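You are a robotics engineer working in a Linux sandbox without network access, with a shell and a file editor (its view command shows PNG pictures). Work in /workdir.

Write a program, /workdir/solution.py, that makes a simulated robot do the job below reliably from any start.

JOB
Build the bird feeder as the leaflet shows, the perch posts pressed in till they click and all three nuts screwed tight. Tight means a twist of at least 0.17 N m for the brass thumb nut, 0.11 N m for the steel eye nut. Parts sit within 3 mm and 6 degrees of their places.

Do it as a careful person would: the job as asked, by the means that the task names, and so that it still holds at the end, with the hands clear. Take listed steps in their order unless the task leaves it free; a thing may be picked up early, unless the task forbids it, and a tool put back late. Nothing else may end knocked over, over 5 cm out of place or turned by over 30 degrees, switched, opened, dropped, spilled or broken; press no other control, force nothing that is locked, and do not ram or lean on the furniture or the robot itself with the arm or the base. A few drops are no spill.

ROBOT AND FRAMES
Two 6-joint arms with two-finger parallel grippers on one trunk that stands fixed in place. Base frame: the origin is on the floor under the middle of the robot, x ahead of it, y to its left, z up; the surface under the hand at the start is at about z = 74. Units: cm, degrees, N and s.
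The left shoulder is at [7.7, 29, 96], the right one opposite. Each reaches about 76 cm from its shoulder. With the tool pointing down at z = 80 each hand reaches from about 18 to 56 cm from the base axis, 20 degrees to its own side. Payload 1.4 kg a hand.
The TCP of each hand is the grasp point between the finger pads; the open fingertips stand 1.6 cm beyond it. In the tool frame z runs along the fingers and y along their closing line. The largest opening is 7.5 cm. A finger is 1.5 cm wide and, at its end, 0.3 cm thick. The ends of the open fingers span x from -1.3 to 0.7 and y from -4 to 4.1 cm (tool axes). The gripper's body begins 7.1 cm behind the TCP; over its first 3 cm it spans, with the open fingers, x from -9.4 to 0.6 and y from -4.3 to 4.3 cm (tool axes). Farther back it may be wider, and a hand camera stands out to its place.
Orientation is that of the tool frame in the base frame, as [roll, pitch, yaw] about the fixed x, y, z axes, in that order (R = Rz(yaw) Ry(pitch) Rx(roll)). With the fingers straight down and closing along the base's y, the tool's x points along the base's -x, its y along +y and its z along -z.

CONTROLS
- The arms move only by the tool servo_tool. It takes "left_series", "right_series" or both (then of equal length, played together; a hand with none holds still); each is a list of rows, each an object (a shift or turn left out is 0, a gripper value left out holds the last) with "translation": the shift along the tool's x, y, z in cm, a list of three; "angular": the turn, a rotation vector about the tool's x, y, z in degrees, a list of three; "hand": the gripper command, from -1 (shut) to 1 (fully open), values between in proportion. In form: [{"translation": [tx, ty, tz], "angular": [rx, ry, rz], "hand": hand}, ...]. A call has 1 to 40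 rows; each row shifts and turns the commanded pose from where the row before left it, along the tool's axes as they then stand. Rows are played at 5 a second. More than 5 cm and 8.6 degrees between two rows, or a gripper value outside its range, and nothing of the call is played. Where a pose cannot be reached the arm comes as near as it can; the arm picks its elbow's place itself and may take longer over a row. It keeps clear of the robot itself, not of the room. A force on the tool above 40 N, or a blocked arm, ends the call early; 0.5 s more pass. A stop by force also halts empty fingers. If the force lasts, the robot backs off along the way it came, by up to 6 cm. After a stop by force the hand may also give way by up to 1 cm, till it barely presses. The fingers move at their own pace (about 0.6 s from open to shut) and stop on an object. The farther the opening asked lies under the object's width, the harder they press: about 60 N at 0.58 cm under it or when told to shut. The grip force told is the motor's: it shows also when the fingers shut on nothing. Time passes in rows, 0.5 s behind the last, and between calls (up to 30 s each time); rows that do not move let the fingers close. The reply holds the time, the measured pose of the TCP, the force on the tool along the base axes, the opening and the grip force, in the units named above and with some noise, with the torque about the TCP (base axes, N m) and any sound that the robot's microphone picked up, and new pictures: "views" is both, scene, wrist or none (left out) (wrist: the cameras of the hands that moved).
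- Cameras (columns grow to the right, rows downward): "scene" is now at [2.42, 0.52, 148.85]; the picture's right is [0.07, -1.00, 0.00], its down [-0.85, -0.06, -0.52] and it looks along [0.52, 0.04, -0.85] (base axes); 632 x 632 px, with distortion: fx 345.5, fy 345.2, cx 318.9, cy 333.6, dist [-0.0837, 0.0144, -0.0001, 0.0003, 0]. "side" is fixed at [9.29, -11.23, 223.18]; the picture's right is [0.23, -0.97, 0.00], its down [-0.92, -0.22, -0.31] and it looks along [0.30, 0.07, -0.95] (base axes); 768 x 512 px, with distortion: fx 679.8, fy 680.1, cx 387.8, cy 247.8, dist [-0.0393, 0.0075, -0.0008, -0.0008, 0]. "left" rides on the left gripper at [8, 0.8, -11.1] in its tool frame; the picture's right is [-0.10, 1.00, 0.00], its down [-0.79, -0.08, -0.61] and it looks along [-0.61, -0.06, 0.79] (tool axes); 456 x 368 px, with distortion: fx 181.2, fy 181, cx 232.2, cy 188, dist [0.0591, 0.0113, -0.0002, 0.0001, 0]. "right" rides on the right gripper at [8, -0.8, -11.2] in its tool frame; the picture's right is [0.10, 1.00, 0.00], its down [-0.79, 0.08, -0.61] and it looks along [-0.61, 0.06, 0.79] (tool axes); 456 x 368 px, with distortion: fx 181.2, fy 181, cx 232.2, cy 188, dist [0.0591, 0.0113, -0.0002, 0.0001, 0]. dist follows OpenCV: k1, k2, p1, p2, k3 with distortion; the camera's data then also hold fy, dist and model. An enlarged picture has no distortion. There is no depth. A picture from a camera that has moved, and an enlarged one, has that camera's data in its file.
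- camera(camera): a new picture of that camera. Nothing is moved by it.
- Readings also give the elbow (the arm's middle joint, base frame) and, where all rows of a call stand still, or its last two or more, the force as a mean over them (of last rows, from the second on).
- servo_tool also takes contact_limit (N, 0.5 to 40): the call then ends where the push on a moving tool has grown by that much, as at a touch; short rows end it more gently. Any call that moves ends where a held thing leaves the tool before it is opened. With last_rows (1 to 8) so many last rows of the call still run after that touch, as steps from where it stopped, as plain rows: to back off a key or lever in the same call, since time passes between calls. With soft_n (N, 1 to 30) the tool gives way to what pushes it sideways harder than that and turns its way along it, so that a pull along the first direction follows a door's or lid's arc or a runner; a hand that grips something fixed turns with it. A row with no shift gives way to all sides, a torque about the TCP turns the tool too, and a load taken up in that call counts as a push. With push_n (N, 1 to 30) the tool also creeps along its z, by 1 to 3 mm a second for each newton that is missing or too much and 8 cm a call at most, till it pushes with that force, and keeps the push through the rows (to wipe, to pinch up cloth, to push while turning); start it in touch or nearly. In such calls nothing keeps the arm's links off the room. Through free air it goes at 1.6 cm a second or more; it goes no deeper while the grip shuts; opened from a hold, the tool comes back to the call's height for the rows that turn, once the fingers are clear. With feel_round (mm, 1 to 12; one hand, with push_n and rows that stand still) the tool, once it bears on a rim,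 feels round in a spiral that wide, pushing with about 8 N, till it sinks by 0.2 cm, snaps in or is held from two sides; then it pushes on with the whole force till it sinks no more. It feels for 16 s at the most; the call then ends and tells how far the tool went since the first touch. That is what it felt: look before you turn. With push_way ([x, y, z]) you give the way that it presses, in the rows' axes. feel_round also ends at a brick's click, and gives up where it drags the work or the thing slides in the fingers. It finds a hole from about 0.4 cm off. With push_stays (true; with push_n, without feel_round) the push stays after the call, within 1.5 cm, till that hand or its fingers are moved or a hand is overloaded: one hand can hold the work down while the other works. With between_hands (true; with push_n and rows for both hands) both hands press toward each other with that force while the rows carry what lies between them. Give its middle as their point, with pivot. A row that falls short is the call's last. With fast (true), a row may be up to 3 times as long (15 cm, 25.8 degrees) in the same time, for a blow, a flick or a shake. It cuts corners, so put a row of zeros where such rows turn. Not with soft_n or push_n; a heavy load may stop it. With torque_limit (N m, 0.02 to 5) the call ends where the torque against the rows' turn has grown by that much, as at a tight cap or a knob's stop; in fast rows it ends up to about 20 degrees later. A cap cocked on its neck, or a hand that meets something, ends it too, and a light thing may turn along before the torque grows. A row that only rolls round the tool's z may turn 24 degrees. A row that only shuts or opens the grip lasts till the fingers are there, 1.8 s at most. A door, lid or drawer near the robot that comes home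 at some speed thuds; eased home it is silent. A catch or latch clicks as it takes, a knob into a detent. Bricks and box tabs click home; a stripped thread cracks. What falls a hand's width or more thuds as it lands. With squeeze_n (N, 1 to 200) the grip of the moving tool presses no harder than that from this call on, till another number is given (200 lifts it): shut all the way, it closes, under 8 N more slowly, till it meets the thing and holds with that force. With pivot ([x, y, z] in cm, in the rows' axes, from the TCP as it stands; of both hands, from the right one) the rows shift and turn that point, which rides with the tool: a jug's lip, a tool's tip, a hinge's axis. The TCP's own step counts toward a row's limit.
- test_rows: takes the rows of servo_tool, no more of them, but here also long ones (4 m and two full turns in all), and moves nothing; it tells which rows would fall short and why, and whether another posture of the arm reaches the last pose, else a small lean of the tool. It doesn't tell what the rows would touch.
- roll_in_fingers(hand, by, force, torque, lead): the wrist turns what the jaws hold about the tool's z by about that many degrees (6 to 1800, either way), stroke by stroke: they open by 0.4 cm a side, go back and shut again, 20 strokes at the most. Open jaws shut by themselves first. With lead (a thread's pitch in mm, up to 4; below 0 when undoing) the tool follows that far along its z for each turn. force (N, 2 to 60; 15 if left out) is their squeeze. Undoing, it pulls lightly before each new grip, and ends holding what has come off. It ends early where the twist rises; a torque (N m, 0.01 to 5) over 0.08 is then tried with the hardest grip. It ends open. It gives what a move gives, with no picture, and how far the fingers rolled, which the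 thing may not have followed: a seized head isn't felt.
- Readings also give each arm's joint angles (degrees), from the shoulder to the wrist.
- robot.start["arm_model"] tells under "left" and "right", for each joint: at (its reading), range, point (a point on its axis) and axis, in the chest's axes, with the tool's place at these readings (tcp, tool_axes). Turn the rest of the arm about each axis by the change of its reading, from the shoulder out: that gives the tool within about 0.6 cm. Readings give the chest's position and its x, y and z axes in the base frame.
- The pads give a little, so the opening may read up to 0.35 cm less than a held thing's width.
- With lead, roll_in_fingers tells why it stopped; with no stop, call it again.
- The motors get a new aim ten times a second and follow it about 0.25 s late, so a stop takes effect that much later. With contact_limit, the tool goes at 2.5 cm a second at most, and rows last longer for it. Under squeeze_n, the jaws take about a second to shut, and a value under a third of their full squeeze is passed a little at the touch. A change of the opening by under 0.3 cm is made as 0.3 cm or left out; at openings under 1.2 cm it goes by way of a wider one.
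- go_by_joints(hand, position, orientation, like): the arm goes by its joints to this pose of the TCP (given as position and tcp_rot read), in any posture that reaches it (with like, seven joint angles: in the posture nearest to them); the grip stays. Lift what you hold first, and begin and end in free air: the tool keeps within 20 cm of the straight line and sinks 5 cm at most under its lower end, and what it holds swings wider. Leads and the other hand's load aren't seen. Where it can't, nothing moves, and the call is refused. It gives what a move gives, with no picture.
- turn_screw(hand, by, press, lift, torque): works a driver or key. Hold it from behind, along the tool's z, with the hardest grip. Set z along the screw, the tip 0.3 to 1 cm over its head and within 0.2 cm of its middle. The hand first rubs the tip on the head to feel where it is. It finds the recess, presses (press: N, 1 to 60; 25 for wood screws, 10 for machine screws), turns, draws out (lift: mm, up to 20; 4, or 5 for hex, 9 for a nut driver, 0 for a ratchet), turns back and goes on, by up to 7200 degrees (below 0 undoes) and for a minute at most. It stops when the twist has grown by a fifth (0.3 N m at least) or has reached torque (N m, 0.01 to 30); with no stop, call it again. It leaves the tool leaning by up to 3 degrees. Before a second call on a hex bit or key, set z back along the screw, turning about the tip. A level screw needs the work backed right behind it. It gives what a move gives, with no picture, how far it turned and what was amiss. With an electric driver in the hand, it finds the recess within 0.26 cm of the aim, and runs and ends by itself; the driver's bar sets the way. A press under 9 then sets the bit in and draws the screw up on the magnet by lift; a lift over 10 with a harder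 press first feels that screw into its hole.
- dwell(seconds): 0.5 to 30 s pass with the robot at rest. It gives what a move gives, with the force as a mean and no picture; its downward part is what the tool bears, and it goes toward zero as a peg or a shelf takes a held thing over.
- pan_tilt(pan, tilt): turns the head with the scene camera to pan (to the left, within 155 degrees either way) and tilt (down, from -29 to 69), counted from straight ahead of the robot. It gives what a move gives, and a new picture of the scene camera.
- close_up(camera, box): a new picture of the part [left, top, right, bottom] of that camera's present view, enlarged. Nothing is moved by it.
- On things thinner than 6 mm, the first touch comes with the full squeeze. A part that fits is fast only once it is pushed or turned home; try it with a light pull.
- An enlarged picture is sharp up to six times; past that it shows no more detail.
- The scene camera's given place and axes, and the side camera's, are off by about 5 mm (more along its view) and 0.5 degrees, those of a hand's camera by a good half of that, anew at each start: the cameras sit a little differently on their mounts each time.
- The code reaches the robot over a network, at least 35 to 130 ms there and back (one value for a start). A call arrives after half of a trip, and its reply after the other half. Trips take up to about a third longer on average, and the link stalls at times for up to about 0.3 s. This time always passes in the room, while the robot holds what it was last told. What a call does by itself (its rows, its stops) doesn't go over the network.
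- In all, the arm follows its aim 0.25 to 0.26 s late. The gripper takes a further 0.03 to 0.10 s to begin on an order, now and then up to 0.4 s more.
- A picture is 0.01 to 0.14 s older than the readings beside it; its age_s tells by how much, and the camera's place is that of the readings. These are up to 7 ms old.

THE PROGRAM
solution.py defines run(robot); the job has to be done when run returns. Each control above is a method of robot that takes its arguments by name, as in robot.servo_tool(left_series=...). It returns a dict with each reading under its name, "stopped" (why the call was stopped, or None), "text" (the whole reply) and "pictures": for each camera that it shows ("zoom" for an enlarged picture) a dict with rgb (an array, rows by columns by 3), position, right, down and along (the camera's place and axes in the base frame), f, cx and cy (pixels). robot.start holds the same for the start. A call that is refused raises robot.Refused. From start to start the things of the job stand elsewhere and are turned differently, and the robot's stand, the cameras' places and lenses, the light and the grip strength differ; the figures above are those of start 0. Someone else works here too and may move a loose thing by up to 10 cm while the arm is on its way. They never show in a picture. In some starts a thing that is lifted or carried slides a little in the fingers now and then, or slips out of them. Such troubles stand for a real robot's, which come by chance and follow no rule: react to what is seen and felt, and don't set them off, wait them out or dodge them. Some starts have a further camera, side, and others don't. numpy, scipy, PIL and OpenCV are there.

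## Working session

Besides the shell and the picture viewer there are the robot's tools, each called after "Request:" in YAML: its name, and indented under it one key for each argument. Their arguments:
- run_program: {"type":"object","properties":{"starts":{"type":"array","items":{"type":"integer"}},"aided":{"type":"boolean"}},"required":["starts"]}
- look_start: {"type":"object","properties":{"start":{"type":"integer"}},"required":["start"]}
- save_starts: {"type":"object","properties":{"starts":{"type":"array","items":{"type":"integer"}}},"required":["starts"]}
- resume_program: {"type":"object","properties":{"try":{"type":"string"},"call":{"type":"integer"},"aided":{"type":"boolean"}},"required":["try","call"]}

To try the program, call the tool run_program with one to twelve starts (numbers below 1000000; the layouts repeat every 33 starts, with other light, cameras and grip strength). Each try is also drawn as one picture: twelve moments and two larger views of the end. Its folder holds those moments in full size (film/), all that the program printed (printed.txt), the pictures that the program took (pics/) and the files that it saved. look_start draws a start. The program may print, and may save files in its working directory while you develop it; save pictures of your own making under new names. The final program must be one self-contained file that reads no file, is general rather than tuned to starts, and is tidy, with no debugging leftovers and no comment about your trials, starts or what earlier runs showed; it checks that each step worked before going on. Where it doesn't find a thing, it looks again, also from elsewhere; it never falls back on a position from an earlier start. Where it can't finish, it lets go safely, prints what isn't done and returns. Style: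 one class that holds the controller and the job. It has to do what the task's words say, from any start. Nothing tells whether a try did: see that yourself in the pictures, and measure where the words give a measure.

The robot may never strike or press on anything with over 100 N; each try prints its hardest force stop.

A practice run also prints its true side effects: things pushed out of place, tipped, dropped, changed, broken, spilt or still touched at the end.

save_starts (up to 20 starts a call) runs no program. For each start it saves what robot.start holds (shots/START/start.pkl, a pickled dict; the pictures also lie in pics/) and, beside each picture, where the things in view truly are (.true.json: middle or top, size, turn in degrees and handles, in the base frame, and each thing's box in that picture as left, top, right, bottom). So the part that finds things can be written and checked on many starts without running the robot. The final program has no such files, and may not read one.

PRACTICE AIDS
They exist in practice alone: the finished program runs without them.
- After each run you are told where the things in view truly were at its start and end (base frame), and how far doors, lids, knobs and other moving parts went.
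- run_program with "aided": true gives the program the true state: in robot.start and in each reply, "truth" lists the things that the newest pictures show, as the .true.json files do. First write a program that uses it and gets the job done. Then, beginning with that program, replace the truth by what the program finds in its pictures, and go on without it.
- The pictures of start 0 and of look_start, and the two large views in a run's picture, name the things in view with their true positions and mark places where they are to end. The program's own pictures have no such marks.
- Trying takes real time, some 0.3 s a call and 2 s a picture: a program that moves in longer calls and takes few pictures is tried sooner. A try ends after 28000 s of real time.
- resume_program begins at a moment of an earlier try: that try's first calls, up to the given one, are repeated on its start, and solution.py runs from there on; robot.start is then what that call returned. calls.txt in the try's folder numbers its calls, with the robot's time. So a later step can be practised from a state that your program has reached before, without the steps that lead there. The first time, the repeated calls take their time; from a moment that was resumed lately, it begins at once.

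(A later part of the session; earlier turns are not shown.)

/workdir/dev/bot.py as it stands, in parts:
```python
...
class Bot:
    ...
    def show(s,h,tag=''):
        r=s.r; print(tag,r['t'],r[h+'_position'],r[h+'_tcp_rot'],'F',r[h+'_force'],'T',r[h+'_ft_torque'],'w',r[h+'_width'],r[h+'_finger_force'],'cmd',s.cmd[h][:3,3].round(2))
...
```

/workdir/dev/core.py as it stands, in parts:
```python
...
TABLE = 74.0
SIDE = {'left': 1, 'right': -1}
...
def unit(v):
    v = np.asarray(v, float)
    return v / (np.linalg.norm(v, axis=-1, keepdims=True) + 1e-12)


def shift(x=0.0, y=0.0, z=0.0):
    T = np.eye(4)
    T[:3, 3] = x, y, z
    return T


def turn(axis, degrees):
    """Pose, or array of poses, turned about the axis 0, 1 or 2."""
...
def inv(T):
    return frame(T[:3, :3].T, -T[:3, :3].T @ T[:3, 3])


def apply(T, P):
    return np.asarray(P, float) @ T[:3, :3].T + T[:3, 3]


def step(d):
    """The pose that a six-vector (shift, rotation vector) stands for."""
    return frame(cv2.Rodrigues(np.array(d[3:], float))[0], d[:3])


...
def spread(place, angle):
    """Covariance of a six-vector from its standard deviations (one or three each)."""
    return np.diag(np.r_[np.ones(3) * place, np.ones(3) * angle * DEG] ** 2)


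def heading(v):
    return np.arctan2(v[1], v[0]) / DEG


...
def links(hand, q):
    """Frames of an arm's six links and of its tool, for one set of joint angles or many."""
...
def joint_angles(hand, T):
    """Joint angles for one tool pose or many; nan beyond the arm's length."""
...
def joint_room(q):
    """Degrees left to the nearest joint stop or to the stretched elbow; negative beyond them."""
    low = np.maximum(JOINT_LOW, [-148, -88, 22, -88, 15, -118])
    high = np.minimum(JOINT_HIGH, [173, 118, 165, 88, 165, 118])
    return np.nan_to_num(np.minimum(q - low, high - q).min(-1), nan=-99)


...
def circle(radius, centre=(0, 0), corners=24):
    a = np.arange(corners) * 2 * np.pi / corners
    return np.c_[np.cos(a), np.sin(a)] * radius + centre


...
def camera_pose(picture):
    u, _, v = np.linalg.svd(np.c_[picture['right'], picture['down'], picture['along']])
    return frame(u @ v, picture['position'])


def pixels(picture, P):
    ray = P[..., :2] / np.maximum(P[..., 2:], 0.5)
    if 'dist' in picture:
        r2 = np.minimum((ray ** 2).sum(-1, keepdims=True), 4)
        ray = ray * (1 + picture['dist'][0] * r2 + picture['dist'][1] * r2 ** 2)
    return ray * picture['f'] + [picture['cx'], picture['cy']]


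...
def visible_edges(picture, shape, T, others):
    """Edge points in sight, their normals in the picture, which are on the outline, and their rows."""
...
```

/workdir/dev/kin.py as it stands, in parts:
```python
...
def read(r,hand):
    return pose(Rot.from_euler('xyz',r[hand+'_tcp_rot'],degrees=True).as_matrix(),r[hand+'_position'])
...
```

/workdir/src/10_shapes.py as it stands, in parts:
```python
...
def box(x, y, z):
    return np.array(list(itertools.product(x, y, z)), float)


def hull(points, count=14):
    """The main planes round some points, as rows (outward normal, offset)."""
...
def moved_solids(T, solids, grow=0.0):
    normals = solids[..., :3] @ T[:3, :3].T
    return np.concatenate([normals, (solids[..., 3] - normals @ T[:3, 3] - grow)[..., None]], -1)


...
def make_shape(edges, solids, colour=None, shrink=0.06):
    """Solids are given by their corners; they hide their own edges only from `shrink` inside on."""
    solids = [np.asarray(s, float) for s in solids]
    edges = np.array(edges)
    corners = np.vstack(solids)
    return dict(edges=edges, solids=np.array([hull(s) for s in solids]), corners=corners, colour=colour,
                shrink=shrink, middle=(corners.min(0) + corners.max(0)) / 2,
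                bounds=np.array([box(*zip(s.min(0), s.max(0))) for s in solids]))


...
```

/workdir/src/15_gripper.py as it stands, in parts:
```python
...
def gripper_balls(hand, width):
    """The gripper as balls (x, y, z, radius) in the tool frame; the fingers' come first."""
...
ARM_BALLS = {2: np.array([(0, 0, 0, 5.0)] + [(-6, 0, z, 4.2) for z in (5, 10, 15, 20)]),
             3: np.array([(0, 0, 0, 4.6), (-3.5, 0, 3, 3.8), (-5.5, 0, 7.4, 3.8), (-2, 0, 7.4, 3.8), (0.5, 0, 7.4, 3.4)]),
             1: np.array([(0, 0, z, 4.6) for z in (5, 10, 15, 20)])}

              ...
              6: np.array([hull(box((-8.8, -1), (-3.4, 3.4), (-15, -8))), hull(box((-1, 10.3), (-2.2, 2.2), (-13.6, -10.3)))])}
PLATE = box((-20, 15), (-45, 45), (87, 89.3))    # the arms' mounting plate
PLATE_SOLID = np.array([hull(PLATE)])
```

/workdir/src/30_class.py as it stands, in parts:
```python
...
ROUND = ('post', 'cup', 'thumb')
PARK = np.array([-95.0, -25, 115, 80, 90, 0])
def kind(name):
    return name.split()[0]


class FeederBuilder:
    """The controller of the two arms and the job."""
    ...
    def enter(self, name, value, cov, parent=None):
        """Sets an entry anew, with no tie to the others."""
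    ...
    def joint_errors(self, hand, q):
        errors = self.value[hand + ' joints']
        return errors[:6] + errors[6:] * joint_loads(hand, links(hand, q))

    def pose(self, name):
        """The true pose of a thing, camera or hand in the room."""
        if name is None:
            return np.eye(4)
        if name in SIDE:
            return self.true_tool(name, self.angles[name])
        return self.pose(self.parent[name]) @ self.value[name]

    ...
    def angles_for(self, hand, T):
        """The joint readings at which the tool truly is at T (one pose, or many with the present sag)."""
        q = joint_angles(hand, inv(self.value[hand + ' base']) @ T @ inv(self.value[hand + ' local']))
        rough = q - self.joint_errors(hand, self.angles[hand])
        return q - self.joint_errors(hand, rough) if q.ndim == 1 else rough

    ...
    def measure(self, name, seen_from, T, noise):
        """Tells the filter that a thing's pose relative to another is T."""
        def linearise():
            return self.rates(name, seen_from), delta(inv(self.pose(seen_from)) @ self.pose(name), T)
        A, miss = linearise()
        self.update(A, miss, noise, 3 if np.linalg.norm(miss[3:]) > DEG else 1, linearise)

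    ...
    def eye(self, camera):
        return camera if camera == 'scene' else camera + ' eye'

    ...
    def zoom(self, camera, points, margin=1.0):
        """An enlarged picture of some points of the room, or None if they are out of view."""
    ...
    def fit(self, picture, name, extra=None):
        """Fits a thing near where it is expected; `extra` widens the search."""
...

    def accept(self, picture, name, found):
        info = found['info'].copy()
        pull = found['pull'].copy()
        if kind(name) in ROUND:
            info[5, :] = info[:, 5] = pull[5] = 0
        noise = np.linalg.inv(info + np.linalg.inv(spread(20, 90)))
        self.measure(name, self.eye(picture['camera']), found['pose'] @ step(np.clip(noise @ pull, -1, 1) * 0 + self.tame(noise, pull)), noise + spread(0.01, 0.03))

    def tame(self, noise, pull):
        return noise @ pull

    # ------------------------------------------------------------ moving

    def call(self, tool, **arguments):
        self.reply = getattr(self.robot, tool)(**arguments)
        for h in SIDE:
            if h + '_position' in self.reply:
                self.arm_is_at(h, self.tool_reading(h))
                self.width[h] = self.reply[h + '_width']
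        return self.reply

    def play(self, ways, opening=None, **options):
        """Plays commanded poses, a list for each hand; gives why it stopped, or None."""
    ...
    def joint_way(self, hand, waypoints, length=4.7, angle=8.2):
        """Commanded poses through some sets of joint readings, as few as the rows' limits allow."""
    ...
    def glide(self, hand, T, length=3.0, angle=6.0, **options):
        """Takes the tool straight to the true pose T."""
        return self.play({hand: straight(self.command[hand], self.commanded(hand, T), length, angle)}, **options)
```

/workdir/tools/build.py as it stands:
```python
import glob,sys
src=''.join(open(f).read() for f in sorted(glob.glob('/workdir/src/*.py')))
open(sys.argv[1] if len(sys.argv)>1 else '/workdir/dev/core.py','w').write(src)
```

View /workdir/tmp/a.png

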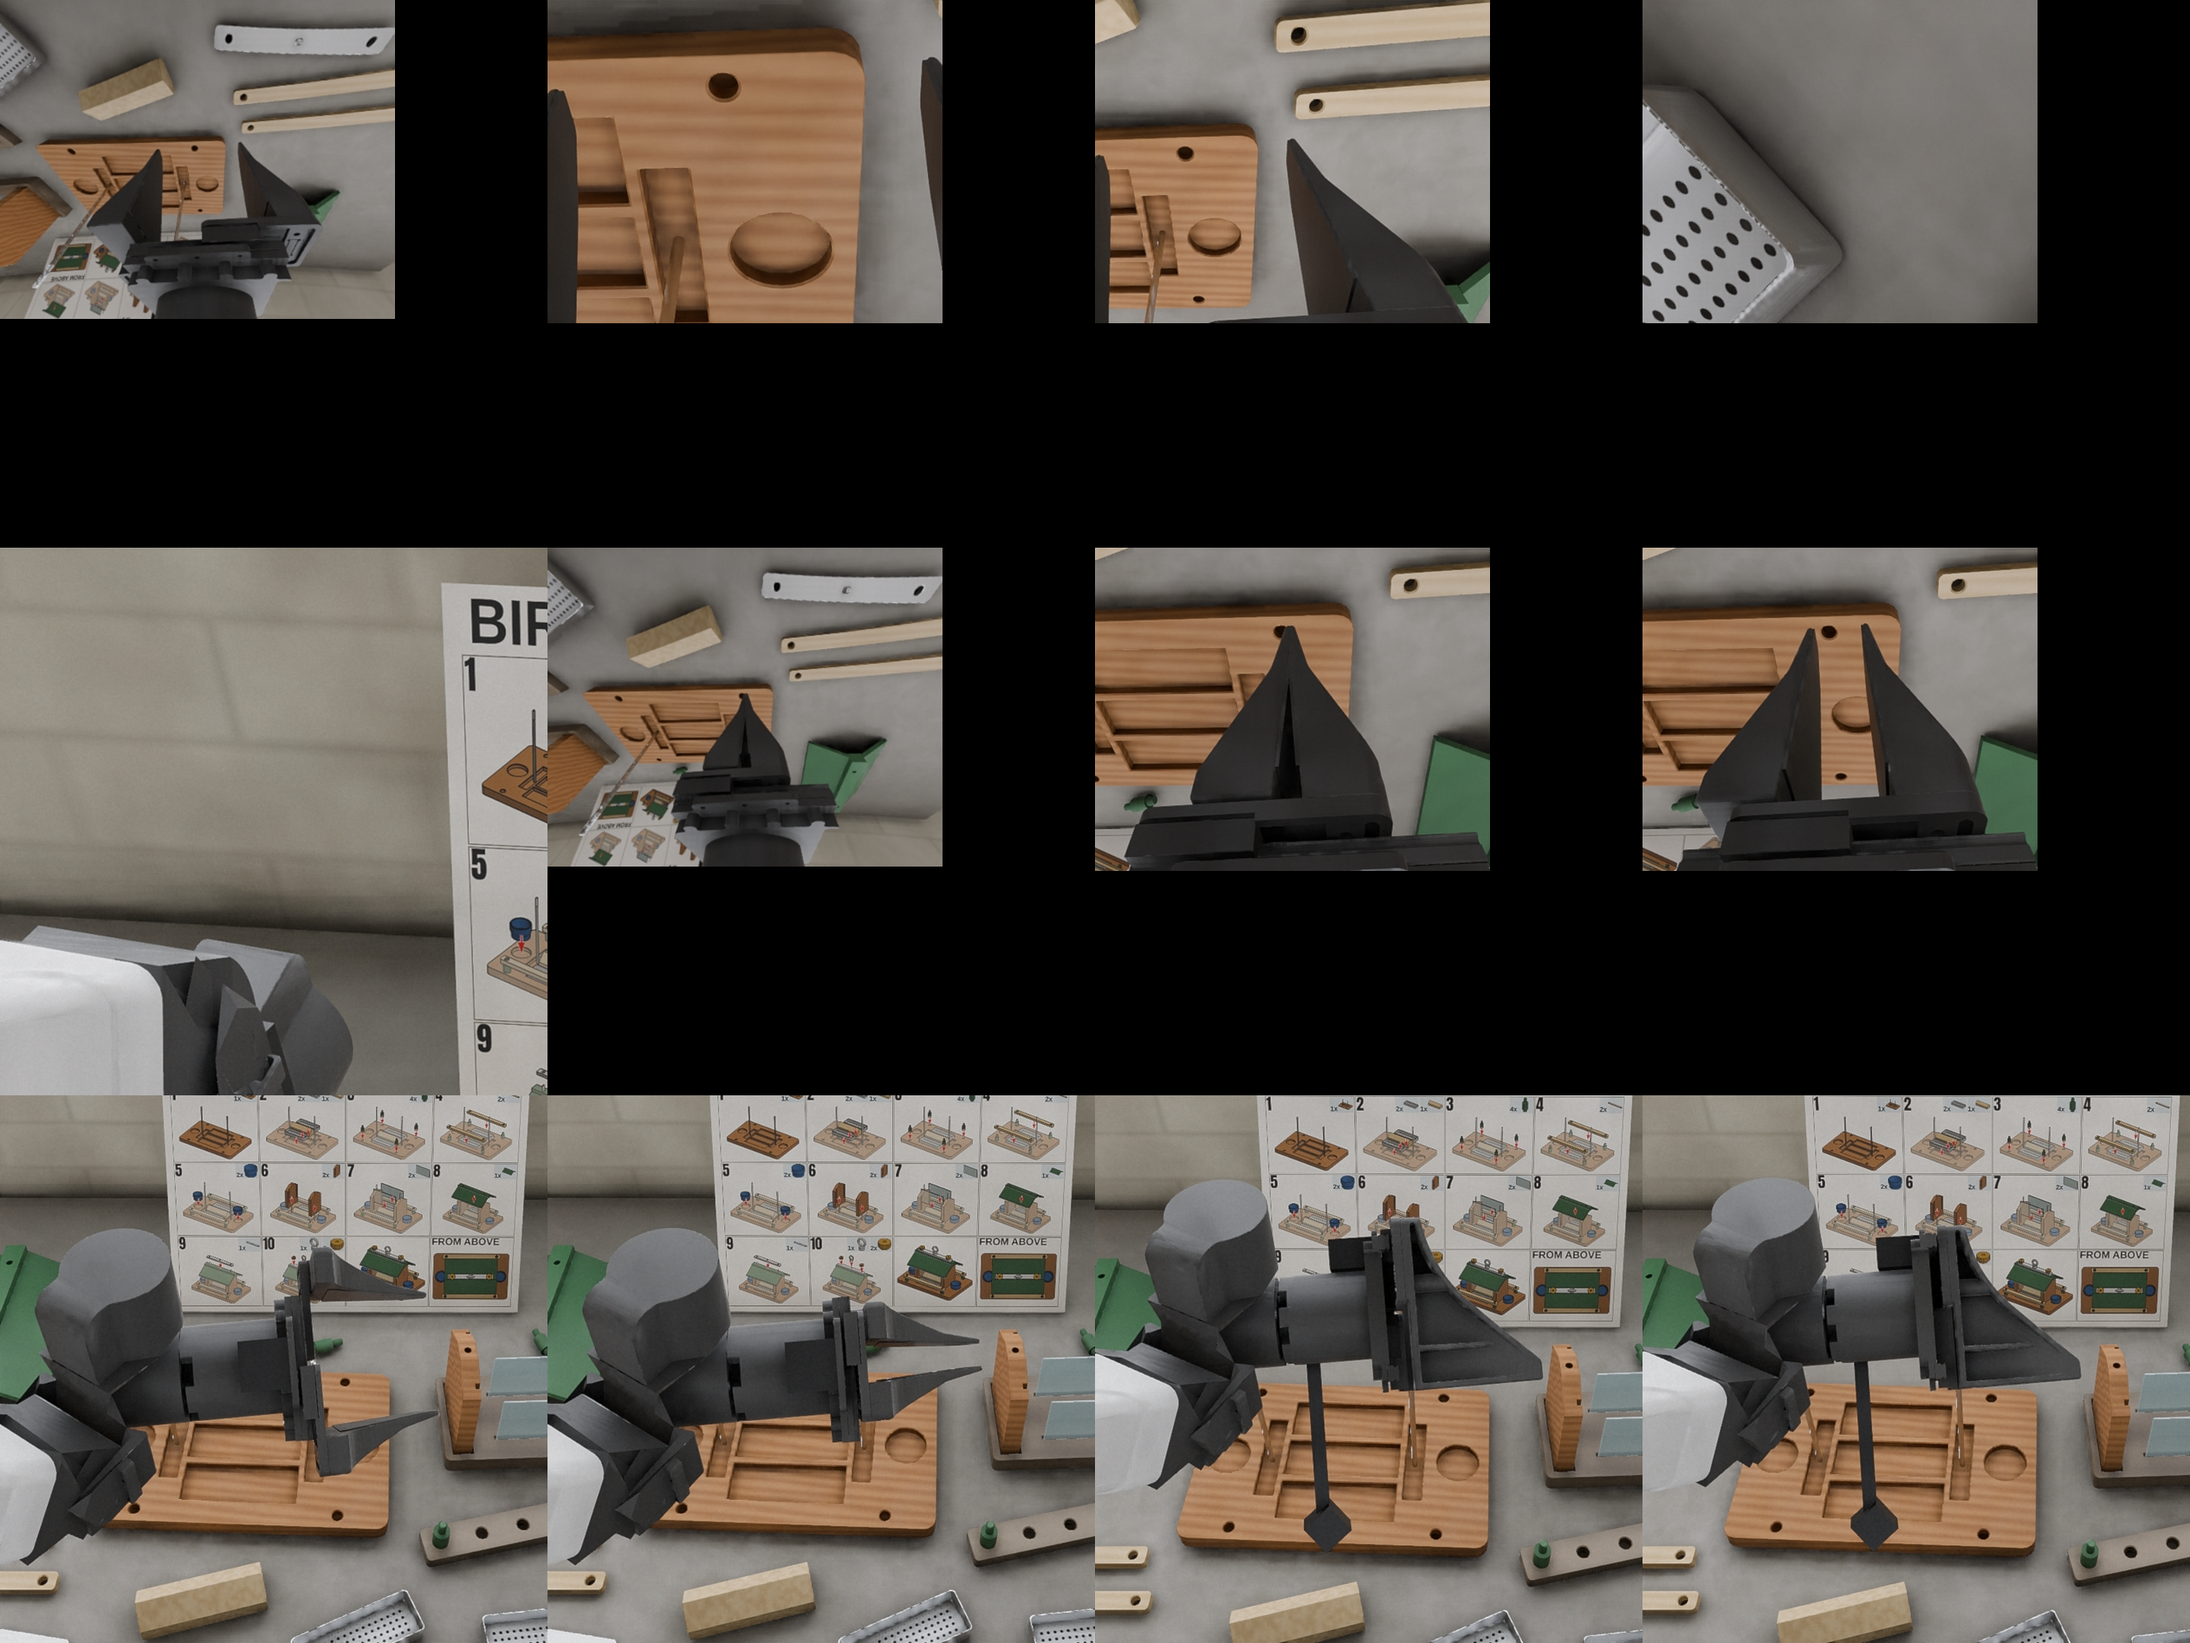

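```bash
cd /workdir && cat > tmp/t.py <<'EOF'
import sys; sys.path.insert(0,'dev')
from core import *
import pickle,json
for s in (1,3,5,7,8):
    L=pickle.load(open(f'runs/005_start{s}/log.pkl','rb'))
    p=L[3]['pic']; g=p['rgb'].astype(float).mean(2)
    out=[]
    for c in (100,300,500):
        col=g[380:520,c-10:c+10].mean(1); r=380+np.argmin(np.diff(col))+.5
        T=camera_pose(p); d=T[:3,:3]@[(c-p['cx'])/p['f'],(r-p['cy'])/p['f'],1]
        out.append([(T[0,3]+d[0]*(z-T[2,3])/d[2]).round(1) for z in (74,89.3)])
    print(s,out)
L=pickle.load(open(f'runs/005_start1/log.pkl','rb'))
def at(k,u,v,z):
    p=L[k+1]['pic'];T=camera_pose(p); d=T[:3,:3]@[(u-p['cx'])/p['f'],(v-p['cy'])/p['f'],1]
    return (T[:3,3]+d*(z-T[2,3])/d[2]).round(1)
print('eye collar',at(1,817-632,270,74.8),'ring',at(1,842-632,282,74.4))
print('thumb',at(0,241,227,75),at(0,393,262,75))
print('holder',at(0,58,209,75.6),at(0,184,209,75.6))
print('post',at(3,373,996-632,74.8),at(3,400,1030-632,74.8),at(3,497,1042-632,74.8),at(3,501,1085-632,74.8))
print('post',at(1,1047-632,452,74.8),at(1,1060-632,492,74.8))
for t in json.load(open('tmp/truth20.json'))['1']: print(t['name'],t['centre'],t['yaw'],t['tilt'],t['foot_top_z'])
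EOF
python3 tmp/t.py; cat runs/007_start1/printed.txt | head -40
```

```text
1 [[np.float64(19.2), np.float64(15.8)], [np.float64(19.2), np.float64(15.8)], [np.float64(20.5), np.float64(16.8)]]
3 [[np.float64(18.6), np.float64(15.3)], [np.float64(18.3), np.float64(15.1)], [np.float64(18.4), np.float64(15.2)]]
5 [[np.float64(19.0), np.float64(15.6)], [np.float64(19.1), np.float64(15.7)], [np.float64(18.9), np.float64(15.5)]]
7 [[np.float64(18.3), np.float64(15.1)], [np.float64(20.1), np.float64(16.5)], [np.float64(18.2), np.float64(15.0)]]
8 [[np.float64(21.2), np.float64(17.4)], [np.float64(21.1), np.float64(17.3)], [np.float64(21.1), np.float64(17.3)]]
eye collar [ 69.6 -34.2  74.8] ring [ 68.4 -36.5  74.4]
thumb [ 35.5 -40.3  75. ] [ 31.8 -53.9  75. ]
holder [ 37.2 -22.4  75.6] [ 37.1 -34.8  75.6]
post [57.9 -4.7 74.8] [54.5 -6.8 74.8] [ 53.3 -14.6  74.8] [ 49.2 -14.6  74.8]
post [ 48.7 -50.2  74.8] [ 44.7 -50.1  74.8]
feeder floor [37.6, 0.6, 82.5] -91.0 0 [74.0, 90.9]
seed wedge [17.8, 12.9, 75.8] -93.0 0 [74.0, 77.6]
steel seed pan [22.5, -10.3, 74.9] -100.0 0 [74.0, 75.8]
blue water cup [30.8, -48.1, 75.5] 59.0 0 [74.0, 77.0]
perch rail [29.7, 31.5, 74.5] -92.0 0 [74.0, 75.0]
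hopper end [47.1, -22.7, 80.8] -89.0 0 [74.6, 87.1]
clear hopper pane [44.4, -33.3, 78.4] -89.0 0 [74.6, 82.2]
steel seed pan [24.1, -24.0, 74.9] -71.0 0 [74.0, 75.8]
blue water cup [27.8, -39.6, 75.5] 51.0 0 [74.0, 77.0]
perch rail [38.3, 34.6, 74.5] -98.0 0 [74.0, 75.0]
hopper end [47.4, -43.9, 80.8] 91.0 0 [74.6, 87.1]
clear hopper pane [50.0, -33.3, 78.4] -89.0 0 [74.6, 82.2]
green feeder roof [60.7, 27.7, 76.7] 68.0 0 [74.0, 79.5]
hanger bar [24.1, 23.0, 74.8] -96.0 0 [74.0, 75.6]
green perch post [56.0, -6.4, 74.8] 33.0 90 [74.0, 75.6]
green perch post [19.1, -47.4, 74.8] 57.0 90 [74.0, 75.6]
```

```bash
cd /workdir && python3 - <<'EOF'
import re
s=open('src/30_class.py').read()
a=s.index("    def accept(self"); b=s.index("    # ------------------------------------------------------------ moving")
s=s[:a]+'''    def accept(self, picture, name, found):
        info, pull = found['info'].copy(), found['pull'].copy()
        if kind(name) in ROUND:
            info[5, :] = info[:, 5] = pull[5] = 0
        noise = np.linalg.inv(info + np.linalg.inv(spread(20, 90)))
        self.measure(name, self.eye(picture['camera']), found['pose'] @ step(noise @ pull), noise + spread(0.01, 0.03))

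'''+s[b:]
open('src/30_class.py','w').write(s)
s=open('src/10_shapes.py').read()
s=s.replace('''    corners = np.vstack(solids)
    return dict(edges=edges, solids=np.array([hull(s) for s in solids]), corners=corners, colour=colour,
                shrink=shrink, middle=(corners.min(0) + corners.max(0)) / 2,
                bounds=np.array([box(*zip(s.min(0), s.max(0))) for s in solids]))
''','''    corners = np.vstack(solids)
    return dict(edges=edges, solids=np.array([hull(s) for s in solids]), corners=corners, colour=colour,
                shrink=shrink, middle=(corners.min(0) + corners.max(0)) / 2, size=np.ptp(corners, axis=0),
                bounds=np.array([box(*zip(s.min(0), s.max(0))) for s in solids]))
''')
open('src/10_shapes.py','w').write(s)
s=open('src/15_gripper.py').read()
s=s.replace("box((-20, 15), (-45, 45), (87, 89.3))","box((-20, 15.3), (-45, 45), (87, 89.3))")
open('src/15_gripper.py','w').write(s)
EOF
cat > src/40_plan.py <<'EOF'

    # ------------------------------------------------------------ keeping clear

    def obstacles(self, hand, skip=()):
        """Convex solids in the room, each with the low and high corner of a box round it."""
        found = [(PLATE.min(0), PLATE.max(0), PLATE_SOLID[0], 'robot'), (TRUNK.min(0), TRUNK.max(0), hull(TRUNK), 'robot')]
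        for name in self.things:
            if name not in skip:
                T, shape = self.pose(name), self.shape(name)
                corners = apply(T, shape['bounds'])
                found += zip(corners.min(1), corners.max(1), moved_solids(T, shape['solids']), [name] * len(corners))
        other = 'left' if hand == 'right' else 'right'
        F = links(other, self.angles[other] + self.joint_errors(other, self.angles[other]))
        for k, corners in ARM_BOXES:
            T = self.value[other + ' base'] @ F[k]
            found.append((apply(T, corners).min(0), apply(T, corners).max(0), moved_solids(T, hull(corners), 1.0), 'robot'))
        return found

    def clearance(self, hand, T, width, obstacles, load=None):
        """The least gap, up to 3 cm, that the arm and its load (points in the tool frame) have at many tool poses."""
        F = links(hand, np.nan_to_num(joint_angles(hand, inv(self.value[hand + ' base']) @ T)))
        balls = gripper_balls(hand, width)
        balls = balls if load is None else np.vstack([balls, np.c_[load, np.zeros(len(load))]])
        bodies = [(T, balls)] + [(self.value[hand + ' base'] @ F[k], B) for k, B in ARM_BALLS.items()]
        P = np.concatenate([(B[:, :3] @ A[:, :3, :3].transpose(0, 2, 1) + A[:, None, :3, 3]) for A, B in bodies], 1)
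        return gaps(P, np.concatenate([B[:, 3] for _, B in bodies]), obstacles)

    def tools_at(self, hand, Q):
        """True tool poses for many sets of readings, with the present sag."""
        return self.value[hand + ' base'] @ links(hand, Q + self.joint_errors(hand, self.angles[hand]))[-1]

    def route(self, hand, start, goal, width, obstacles, load=None, margin=1.5):
        """Joint readings to pass on a free way between two postures, or None."""
        def gap(Q):
            return self.clearance(hand, self.tools_at(hand, Q), width, obstacles, load)

        ends = np.array([start, goal])
        tight, places = gap(ends), self.tools_at(hand, ends)[:, :3, 3]

        def free_part(a, b):
            """How far along the way from a to b it is free."""
            Q = np.linspace(a, b, 2 + int(np.abs((b - a) * SWEEP).sum() / 1.5))
            away = np.linalg.norm(self.tools_at(hand, Q)[:, None, :3, 3] - places, axis=2)
            needed = np.minimum(margin, (tight - 0.15 + 0.15 * away).min(1))
            blocked = np.flatnonzero((gap(Q) < needed) | (joint_room(Q) < min(2, joint_room(ends).min() - 0.1)))
            return 1.0 if not len(blocked) else max(0, blocked[0] - 2) / (len(Q) - 1)

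        if free_part(start, goal) == 1:
            return [goal]
        trees = [[(start, None)], [(goal, None)]]
        for k in range(300):
            aim = start + (goal - start) * self.rng.random() + self.rng.normal(0, 8 + k / 4, 6) * [1, 1, 1, 1, 0.7, 1]
            aim += [0, -12, -4, 8, 0, 0]
            tips = []
            for tree in trees[::1 if k % 2 else -1]:
                near = min(tree, key=lambda node: np.abs((node[0] - aim) * SWEEP).sum())
                part = free_part(near[0], aim)
                if part == 0:
                    break
                aim = near[0] + part * (aim - near[0])
                tree.append((aim, near))
                tips.append(tree[-1])
            if len(tips) == 2 and part == 1:
                first, second = (list(branch(tip)) for tip in tips[::1 if k % 2 else -1])
                return shortened(first[::-1] + second[1:], lambda a, b: free_part(a, b) == 1, self.rng)[1:]
        return None
EOF
cat >> src/15_gripper.py <<'EOF'
TRUNK = box((-20, 6), (-9, 9), (87, 160))
ARM_BOXES = [(1, box((-5, 5), (-5.5, 5.5), (-5, 32))), (2, box((-10.5, 4), (-5, 5), (-5, 29))),
             (3, box((-9.5, 4.5), (-4.5, 4.5), (-4.5, 11.5))), (6, box((-9.5, 10.3), (-6.5, 6.5), (-15, 1.6)))]
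SWEEP = np.array([0.8, 0.8, 0.6, 0.4, 0.3, 0.2])   # cm that a degree of each joint moves the hand, at most


def gaps(P, radii, obstacles):
    """For each row of ball centres, the least gap (up to 3 cm) to the table and to some obstacles."""
    least = np.minimum((P[..., 2] - radii).min(1) - TABLE, 3)
    low, high = (P - radii[:, None]).min(1) - 3, (P + radii[:, None]).max(1) + 3
    for a, b, planes, name in obstacles:
        rows = np.flatnonzero((low < b).all(1) & (high > a).all(1))
        if len(rows):
            near = np.maximum(a - P[rows], P[rows] - b).max(2) - radii
            i, j = np.nonzero(near < least[rows, None])
            depth = (P[rows[i], j] @ planes[:, :3].T + planes[:, 3]).max(1) - radii[j]
            np.minimum.at(least, rows[i], np.maximum(depth, near[i, j]))
    return least


def branch(node):
    while node:
        yield node[0]
        node = node[1]


def shortened(path, is_free, rng):
    """Cuts corners off a path wherever the cut is free."""
    for _ in range(14):
        if len(path) > 2:
            i, j = sorted(rng.choice(len(path) - 1, 2, replace=False))
            a, b = (path[k] + (path[k + 1] - path[k]) * rng.random() for k in (i, j))
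            if is_free(a, b):
                path = path[:i + 1] + [a, b] + path[j + 1:]
    for i in range(len(path) - 2, 0, -1):
        if is_free(path[i - 1], path[i + 1]):
            del path[i]
    return path
EOF
python3 - <<'EOF'
s=open('/workdir/src/15_gripper.py').read()
s=s.replace("""             3: np.array([(0, 0, 0, 4.6), (-3.5, 0, 3, 3.8), (-5.5, 0, 7.4, 3.8), (-2, 0, 7.4, 3.8), (0.5, 0, 7.4, 3.4)]),
             1: np.array([(0, 0, z, 4.6) for z in (5, 10, 15, 20)])}""","""             3: np.array([(0, 0, 0, 4.6), (-3.5, 0, 3, 3.8), (-5.5, 0, 7.4, 3.8), (-2, 0, 7.4, 3.8), (0.5, 0, 7.4, 3.4)]),
             1: np.array([(0, 0, z, 4.6) for z in (15, 20)])}""")
open('/workdir/src/15_gripper.py','w').write(s)
EOF
python3 tools/build.py
cat > solution.py <<'EOF'
import sys; sys.path.insert(0,'/workdir/dev')
from core import *
import pickle, time
NAMES={'feeder floor':'floor','seed wedge':'wedge','steel seed pan':'pan','blue water cup':'cup','perch rail':'rail','hopper end':'end','clear hopper pane':'pane','green feeder roof':'roof','hanger bar':'bar'}
def lying(a,b,z):
    a=np.array(a);b=np.array(b)
    return shift(*a,z)@turn(2,heading(b-a))@turn(1,90)
def run(robot):
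    sys.stdout=open('out.txt','w',buffering=1)
    import json
    b=FeederBuilder(robot); log=[]
    def keep(p,tag):
        log.append(dict(pic={k:v for k,v in p.items() if isinstance(k,str) and k!='tones'},tag=tag,angles=dict(b.angles),width=dict(b.width),reading=dict(b.reading),poses={n:b.pose(n) for n in b.things},eye=b.pose(b.eye(p['camera']))))
    b.play({h:b.joint_way(h,[PARK]) for h in SIDE})
    b.lens['scene']=b.call('pan_tilt',pan=0,tilt=58)['pictures']['scene']; b.enter('scene',camera_pose(b.lens['scene']),spread((0.5,0.5,0.9),0.5))
    flat=spread((1,1,0.01),(0.03,0.03,4))
    for t in json.load(open('/workdir/tmp/truth20.json'))['1']:
        if t['name'] in NAMES:
            n=NAMES[t['name']]; n=n+' 2' if n in b.things else n
            T=shift(*t['centre'][:2],t['foot_top_z'][0])@turn(2,t['yaw'])
            if kind(n)=='end': T=T@turn(2,0)
            b.enter(n,T,spread((.05,.05,0.03),(0.05,0.05,.5))); b.things.append(n)
    for n,T in {'thumb':shift(36.3,-39.6,74),'thumb 2':shift(32.6,-53.2,74),'holder':shift(37.5,-28.2,74)@turn(2,90),'rack':shift(47.2,-33.3,74)@turn(2,91),
                'post':lying((54.3,-7.5),(57.7,-5.3),74.8),'post 2':lying((49.3,-14.3),(53.3,-14.3),74.8),'eye':lying((70.3,-33.3),(68.9,-36),74.7)@turn(2,90)}.items():
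        b.enter(n,T,spread(.6,8)); b.things.append(n)
    def look(cam,n,accept=False,margin=1.2):
        p=b.zoom(cam,apply(b.pose(n),b.shape(n)['corners']),margin)
        if p is None: return
        f=b.fit(p,n); print(cam,n,'score %.2f moved %.2f'%(f['score'],f['moved']),f['count'])
        if accept and f['score']>0.5: b.accept(p,n,f)
        keep(p,n)
    for n in b.things: look('scene',n,n in('floor',))
    def go(h,q):
        way=b.route(h,b.angles[h],q,7.5,b.obstacles(h))
        if way is None: print('no route'); return False
        why=b.play({h:b.joint_way(h,way)})
        if why: print('STOP',why,b.reply['text'])
        return not why
    def views(h,n,count,dist):
        c=apply(b.pose(n),b.shape(n)['middle']); rng=b.rng; K=1500
        R=turn(2,rng.uniform(0,360,K))@turn(1,180-rng.uniform(0,55,K))@turn(2,rng.uniform(0,360,K))
        ray=unit(np.c_[rng.uniform(-.4,-.1,K),rng.uniform(-.15,.15,K),np.ones(K)]); P=np.array([8,0,-11.1])+ray*dist
        T=R.copy(); T[:,:3,3]=c-np.einsum('kij,kj->ki',R[:,:3,:3],P)
        Q=b.angles_for(h,T); ok=(joint_room(Q)>5)&(T[:,0,3]<74)
        T,Q,ray=T[ok],Q[ok],ray[ok]; ok=b.clearance(h,T,7.5,b.obstacles(h))>2.0
        T,Q,ray=T[ok],Q[ok],ray[ok]; D=np.einsum('kij,kj->ki',T[:,:3,:3],ray); ok=D[:,2]<-0.35; T,Q,D=T[ok],Q[ok],D[ok]
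        if not len(Q): print('no views',n); return
        pick=[int(np.argmin(D[:,2]))]
        while len(pick)<count: pick.append(int(np.argmin((D@D[pick].T).max(1))))
        while pick:
            k=min(pick,key=lambda k:np.abs(Q[k]-b.angles[h]).max()); pick.remove(k)
            if go(h,Q[k]): look(h,n,n=='floor')
    for h,todo in (('left',['floor','wedge','rail','bar','roof']),('right',['floor','pan','cup','thumb','holder','end','pane','post','post 2','eye'])):
        for n in todo:
            views(h,n,6 if n in('floor','post','eye','end','roof') else 4,{'floor':30,'roof':26,'end':25,'rail':23,'bar':21}.get(n,19))
            pickle.dump(log,open('log.pkl','wb'))
        go(h,b.angles_for(h,shift(45,SIDE[h]*45,100)@turn(1,180)))
        for w in (7.5,4.5,2.0):
            b.play({h:[b.command[h]]*4},opening=w)
            for s in (1,-1):
                for pts,m in (([[0.6,s*w/2,1.6],[0.6,s*w/2,-1]],0.7),([[0.6,s*w/2,1.6],[0.6,s*(w/2+2.7),-6]],0.5)):
                    keep(b.zoom(h,apply(b.pose(h),pts),m),'finger')
        b.play({h:[b.command[h]]*3},opening=7.5)
        go(h,PARK)
    pickle.dump(log,open('log.pkl','wb'))
    # is the floor loose?
    h='right'; F=b.pose('floor'); c=apply(F,[0,0,1.7]); s=1 if apply(F,[11.8,0,0])[1]<c[1] else -1
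    c=apply(F,[11.8*s,0,1.7]); T=shift(c[0],c[1],c[2]+6)@turn(2,90)@turn(1,180)
    b.play({h:[b.command[h]]*3},opening=0)
    for yaw in (0,90,-90,180):
        T=shift(c[0],c[1],c[2]+6)@turn(2,yaw)@turn(1,180); g=b.clearance(h,(shift(0,0,-4)@T)[None],0,b.obstacles(h,['floor']))
        print(yaw,joint_room(b.angles_for(h,T)),g)
    T=shift(c[0],c[1],c[2]+6)@turn(1,180)
    go(h,b.angles_for(h,T)); look(h,'floor',True)
    c=apply(b.pose('floor'),[11.8*s,0,1.7]); T=shift(c[0],c[1],c[2]+3)@turn(1,180); b.glide(h,T); print(b.reply['text'])
    print(b.glide(h,shift(0,0,-4.5)@T,0.5,contact_limit=5)); print(b.reply['text']); print('tip z',apply(b.pose(h),[0,0,1.6])-[0,0,74],'floor z',b.pose('floor')[2,3])
    b.play({h:[b.command[h]]*2}); print(b.reply['text'])
    b.glide(h,shift(0,0,0.4)@b.pose(h)); print(b.reply['text'])
    for k in range(3):
        print(b.glide(h,shift(3,1.5,0)@b.pose(h),0.7,contact_limit=20)); print(b.reply['text'])
    b.glide(h,shift(0,0,6)@b.pose(h))
EOF
```

```text
(no output)
```

Request:
run_program:
  starts: [1]
  aided: true

```text
start 1: the program crashed; ended at 197 s after 184 calls; force stops 0; side effects: none; picture: runs/008_start1/film.png
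truly, at the start (base frame, cm): feeder floor middle [37.6, 0.6, 82.5], turned -91.0 degrees; seed wedge middle [17.8, 12.9, 75.8], turned -93.0 degrees; steel seed pan middle [22.5, -10.3, 74.9], turned -100.0 degrees; blue water cup middle [30.8, -48.1, 75.5], turned 59.0 degrees; perch rail middle [29.7, 31.5, 74.5], turned -92.0 degrees; hopper end middle [47.1, -22.7, 80.8], turned -89.0 degrees; clear hopper pane middle [44.4, -33.3, 78.4], turned -89.0 degrees; steel seed pan middle [24.1, -24.0, 74.9], turned -71.0 degrees; blue water cup middle [27.8, -39.6, 75.5], turned 51.0 degrees; perch rail middle [38.3, 34.6, 74.5], turned -98.0 degrees; hopper end middle [47.4, -43.9, 80.8], turned 91.0 degrees; clear hopper pane middle [50.0, -33.3, 78.4], turned -89.0 degrees; green feeder roof middle [60.7, 27.7, 76.7], turned 68.0 degrees; hanger bar middle [24.1, 23.0, 74.8], turned -96.0 degrees; green perch post middle [56.0, -6.4, 74.8], turned 33.0 degrees; green perch post middle [19.1, -47.4, 74.8], turned 57.0 degrees
truly, at the end (base frame, cm): feeder floor middle [37.6, 0.6, 82.5], turned -91.0 degrees; seed wedge middle [17.8, 12.9, 75.8], turned -93.0 degrees; steel seed pan middle [22.5, -10.3, 74.9], turned -100.0 degrees; blue water cup middle [30.8, -48.1, 75.5], turned 59.0 degrees; perch rail middle [29.7, 31.5, 74.5], turned -92.0 degrees; hopper end middle [47.1, -22.7, 80.8], turned -89.0 degrees; clear hopper pane middle [44.4, -33.3, 78.4], turned -89.0 degrees; steel seed pan middle [24.1, -24.0, 74.9], turned -71.0 degrees; blue water cup middle [27.8, -39.6, 75.5], turned 51.0 degrees; perch rail middle [38.3, 34.6, 74.5], turned -98.0 degrees; hopper end middle [47.4, -43.9, 80.8], turned 91.0 degrees; clear hopper pane middle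 [50.0, -33.3, 78.4], turned -89.0 degrees; green feeder roof middle [60.7, 27.7, 76.7], turned 68.0 degrees; hanger bar middle [24.1, 23.0, 74.8], turned -96.0 degrees; green perch post middle [56.0, -6.4, 74.8], turned 33.0 degrees; green perch post middle [19.1, -47.4, 74.8], turned 57.0 degrees
Traceback (most recent call last):
  File "solution.py", line 57, in run
    go(h,b.angles_for(h,shift(45,SIDE[h]*45,100)@turn(1,180)))
    ~~^^^^^^^^^^^^^^^^^^^^^^^^^^^^^^^^^^^^^^^^^^^^^^^^^^^^^^^^
  File "solution.py", line 34, in go
    way=b.route(h,b.angles[h],q,7.5,b.obstacles(h))
  File "/workdir/dev/core.py", line 920, in route
    if free_part(start, goal) == 1:
       ~~~~~~~~~^^^^^^^^^^^^^
  File "/workdir/dev/core.py", line 914, in free_part
    Q = np.linspace(a, b, 2 + int(np.abs((b - a) * SWEEP).sum() / 1.5))
                              ~~~^^^^^^^^^^^^^^^^^^^^^^^^^^^^^^^^^^^^^
ValueError: cannot convert float NaN to integer
```

```bash
cd /workdir; cat runs/008_start1/out.txt | tr '\n' ';'; tail -3 runs/008_start1/calls.txt; python3 - <<'EOF'
import pickle,cv2,numpy as np
L=pickle.load(open('runs/008_start1/log.pkl','rb'))
print(len(L))
import sys; sys.path.insert(0,'dev')
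open('dev/show.py','w').write('''
import cv2,numpy as np
from core import *
def sheet(ims,out,cols=5,size=(380,310),labels=None):
    ims=[cv2.resize(i,size,interpolation=cv2.INTER_AREA) for i in ims]
    if labels:
        for i,l in zip(ims,labels): cv2.putText(i,str(l),(4,16),0,0.5,(255,255,0),1,cv2.LINE_AA)
    while len(ims)%cols: ims.append(np.zeros_like(ims[0]))
    cv2.imwrite(out,np.vstack([np.hstack(ims[k:k+cols]) for k in range(0,len(ims),cols)])[...,::-1])
def overlay(pic,shape,T,others=np.zeros((0,14,4)),scale=2,col=(255,0,255),im=None):
    im=cv2.resize(pic['rgb'],None,fx=scale,fy=scale,interpolation=cv2.INTER_CUBIC) if im is None else im
    P=visible_edges(pic,shape,T,others)[0]
    for u in (pixels(pic,apply(T,P))+.5)*scale-.5: cv2.circle(im,tuple(np.round(u*16).astype(int).tolist()),18,col,-1,cv2.LINE_AA,4)
    return im
''')
from show import *
H=[l for l in L if l['pic']['camera']!='scene']
sheet([l['pic']['rgb'] for l in H],'tmp/a.png',7,(285,233),[l['tag'] for l in H])
EOF
```

```text
scene floor score 0.84 moved 0.79 640;scene wedge score 0.53 moved 0.27 94;scene pan score 0.81 moved 0.28 141;scene cup score 0.00 moved 0.19 4;scene rail score 0.81 moved 0.10 256;scene end score 0.76 moved 0.13 136;scene pane score 0.58 moved 0.16 154;scene pan 2 score 0.74 moved 0.22 153;scene cup 2 score 0.59 moved 0.16 45;scene rail 2 score 0.81 moved 0.11 277;scene end 2 score 0.52 moved 0.11 220;scene pane 2 score 0.47 moved 0.15 133;scene roof score 0.46 moved 0.10 379;scene bar score 0.80 moved 0.12 242;scene thumb score 0.82 moved 2.01 78;scene thumb 2 score 0.00 moved 0.00 0;scene holder score 0.70 moved 5.14 246;scene rack score 0.68 moved 1.10 183;scene post score 0.65 moved 0.36 107;scene post 2 score 0.67 moved 1.30 106;scene eye score 0.60 moved 2.20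 85;left floor score 0.79 moved 0.34 556;left floor score 0.80 moved 0.33 528;left floor score 0.88 moved 0.53 544;left floor score 0.81 moved 0.71 578;left floor score 0.84 moved 0.18 498;left floor score 0.85 moved 0.04 611;left wedge score 0.00 moved 0.00 0;left wedge score 0.51 moved 0.15 190;left wedge score 0.64 moved 0.38 182;left wedge score 0.51 moved 0.29 209;left rail score 0.75 moved 0.18 192;left rail score 0.86 moved 0.08 184;left rail score 0.71 moved 0.10 257;left rail score 0.74 moved 0.18 276;left bar score 0.51 moved 0.31 184;left bar score 0.89 moved 0.37 151;left bar score 0.47 moved 0.38 187;left bar score 0.69 moved 0.28 185;left roof score 0.54 moved 0.29 256;left roof score 0.46 moved 0.21 318;left roof score 0.57 moved 0.32 302;left roof score 0.57 moved 0.46 332;left roof score 0.11 moved 1.53 322;left roof score 0.58 moved 0.46 352;STOP out of reach t: 71.5;left_position: [53.9, 36.46, 95.2];left_tcp_rot: [-178.0, 13.6, -139.2];left_force: [0.5, -0.5, -0.6];left_ft_torque: [0.09, -0.42, 0.03];left_width: 7.5;left_finger_force: 0.0;left_joint angles: [-8.5, 51.0, 0.0, 36.6, 79.8, 95.5, 31.4];left_elbow: [28.3, 33.31, 112.59];left hand out of reach, approached as far as the arm can: row 7 (row 7: joint 4 at its end (1 is at the shoulder); short by 1.7 cm and 5.0 degrees);right_position: [4.69, -45.18, 101.51];right_tcp_rot: [180.0, 10.2, 85.0];right_force: [-0.3, 0.5, 0.5];right_ft_torque: [-0.01, -0.03, -0.03];right_width: 7.5;right_finger_force: 0.0;right_joint angles: [-95.0, -25.0, 0.0, 115.0, 79.9, 90.0, 0.0];right_elbow: [6.79, -20.91, 119.89];left joints allow a turn about the tool's z of: [10.0, -80.0];chest position: [0.0, -0.01, 96.0];chest axes: [[1.0, 0.0, 0.0], [0.0, 1.0, 0.0], [0.0, 0.0, 1.0]];head pan, tilt: [0.0, 57.9];STOP out of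 reach t: 79.7;left_position: [48.97, 43.15, 97.74];left_tcp_rot: [179.6, 12.0, -134.2];left_force: [1.7, 1.6, -0.5];left_ft_torque: [0.1, -0.27, 0.01];left_width: 7.5;left_finger_force: 0.0;left_joint angles: [-17.4, 43.5, 0.0, 44.1, 82.0, 96.0, 27.8];left_elbow: [25.19, 36.01, 115.19];left hand out of reach, approached as far as the arm can: row 2 (row 2: joint 4 at its end (1 is at the shoulder); short by 1.1 cm and 1.0 degrees);right_position: [4.7, -45.15, 101.48];right_tcp_rot: [180.0, 10.2, 85.0];right_force: [-0.6, -0.4, -0.3];right_ft_torque: [0.04, -0.02, 0.02];right_width: 7.5;right_finger_force: 0.0;right_joint angles: [-95.0, -25.0, 0.0, 115.0, 79.9, 90.0, 0.0];right_elbow: [6.79, -20.91, 119.89];left joints allow a turn about the tool's z of: [10.0, -90.0];chest position: [0.0, -0.01, 96.0];chest axes: [[1.0, 0.0, 0.0], [0.0, 1.0, 0.0], [0.0, 0.0, 1.0]];head pan, tilt: [0.0, 57.9];right floor score 0.79 moved 1.92 549;right floor score 0.83 moved 0.45 529;right floor score 0.87 moved 0.28 526;right floor score 0.79 moved 0.35 579;right floor score 0.84 moved 0.22 543;right floor score 0.87 moved 0.13 435;right pan score 0.69 moved 0.41 104;right pan score 0.84 moved 0.15 88;right pan score 0.62 moved 0.62 118;right pan score 0.52 moved 0.14 142;right cup score 0.44 moved 0.21 116;right cup score 0.37 moved 0.31 119;right cup score 0.41 moved 0.23 72;right cup score 0.40 moved 0.58 118;right thumb score 0.51 moved 2.03 78;STOP out of reach t: 121.3;left_position: [48.89, 43.11, 97.75];left_tcp_rot: [179.6, 11.9, -134.3];left_force: [0.3, -0.5, -0.7];left_ft_torque: [0.11, -0.3, -0.01];left_width: 7.5;left_finger_force: 0.1;left_joint angles: [-17.4, 43.4, 0.0, 44.2, 82.1, 96.0, 27.8];left_elbow: [25.19, 36.01, 115.19];right_position: [31.8, -38.58, 80.03];right_tcp_rot: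 [177.7, 37.8, -173.6];right_force: [1.2, 0.8, -0.7];right_ft_torque: [0.01, 0.06, -0.02];right_width: 7.5;right_finger_force: 0.1;right_joint angles: [-27.5, 1.6, 0.0, 155.6, -8.7, 67.9, -28.4];right_elbow: [8.39, -31.31, 122.41];right hand out of reach, approached as far as the arm can: row 7 (row 7: the arm would meet the robot's body; short by 0.4 cm and 5.0 degrees);right joints allow a turn about the tool's z of: [0.0, -90.0];chest position: [0.0, -0.01, 96.0];chest axes: [[1.0, 0.0, 0.0], [0.0, 1.0, 0.0], [0.0, 0.0, 1.0]];head pan, tilt: [0.0, 57.9];right thumb score 0.67 moved 1.94 48;right thumb score 0.48 moved 2.43 77;right holder score 0.59 moved 1.81 233;right holder score 0.66 moved 1.81 201;right holder score 0.56 moved 1.19 245;right holder score 0.71 moved 1.80 160;right end score 0.71 moved 0.28 120;right end score 0.70 moved 0.31 114;right end score 0.58 moved 0.18 187;right end score 0.42 moved 0.10 205;right end score 0.40 moved 0.12 187;right end score 0.79 moved 0.15 70;right pane score 0.00 moved 0.00 1;right pane score 0.78 moved 0.29 126;right pane score 0.60 moved 1.21 142;right pane score 0.47 moved 0.14 155;right post score 0.59 moved 0.35 102;right post score 0.62 moved 0.27 89;right post score 0.61 moved 0.39 105;right post score 0.64 moved 0.26 93;right post score 0.62 moved 1.08 103;right post score 0.70 moved 0.27 85;right post 2 score 0.66 moved 1.22 88;right post 2 score 0.00 moved 0.00 0;right post 2 score 0.60 moved 1.13 96;right post 2 score 0.63 moved 1.23 102;right eye score 0.37 moved 2.11 83;right eye score 0.27 moved 1.34 87;right eye score 0.46 moved 2.31 75;right eye score 0.34 moved 2.60 80;right eye score 0.39 moved 3.00 73;right eye score 0.25 moved 1.78 85;182 195.5 s close_up
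183 197.1 s servo_tool
184 197.1 s close_up
104
```

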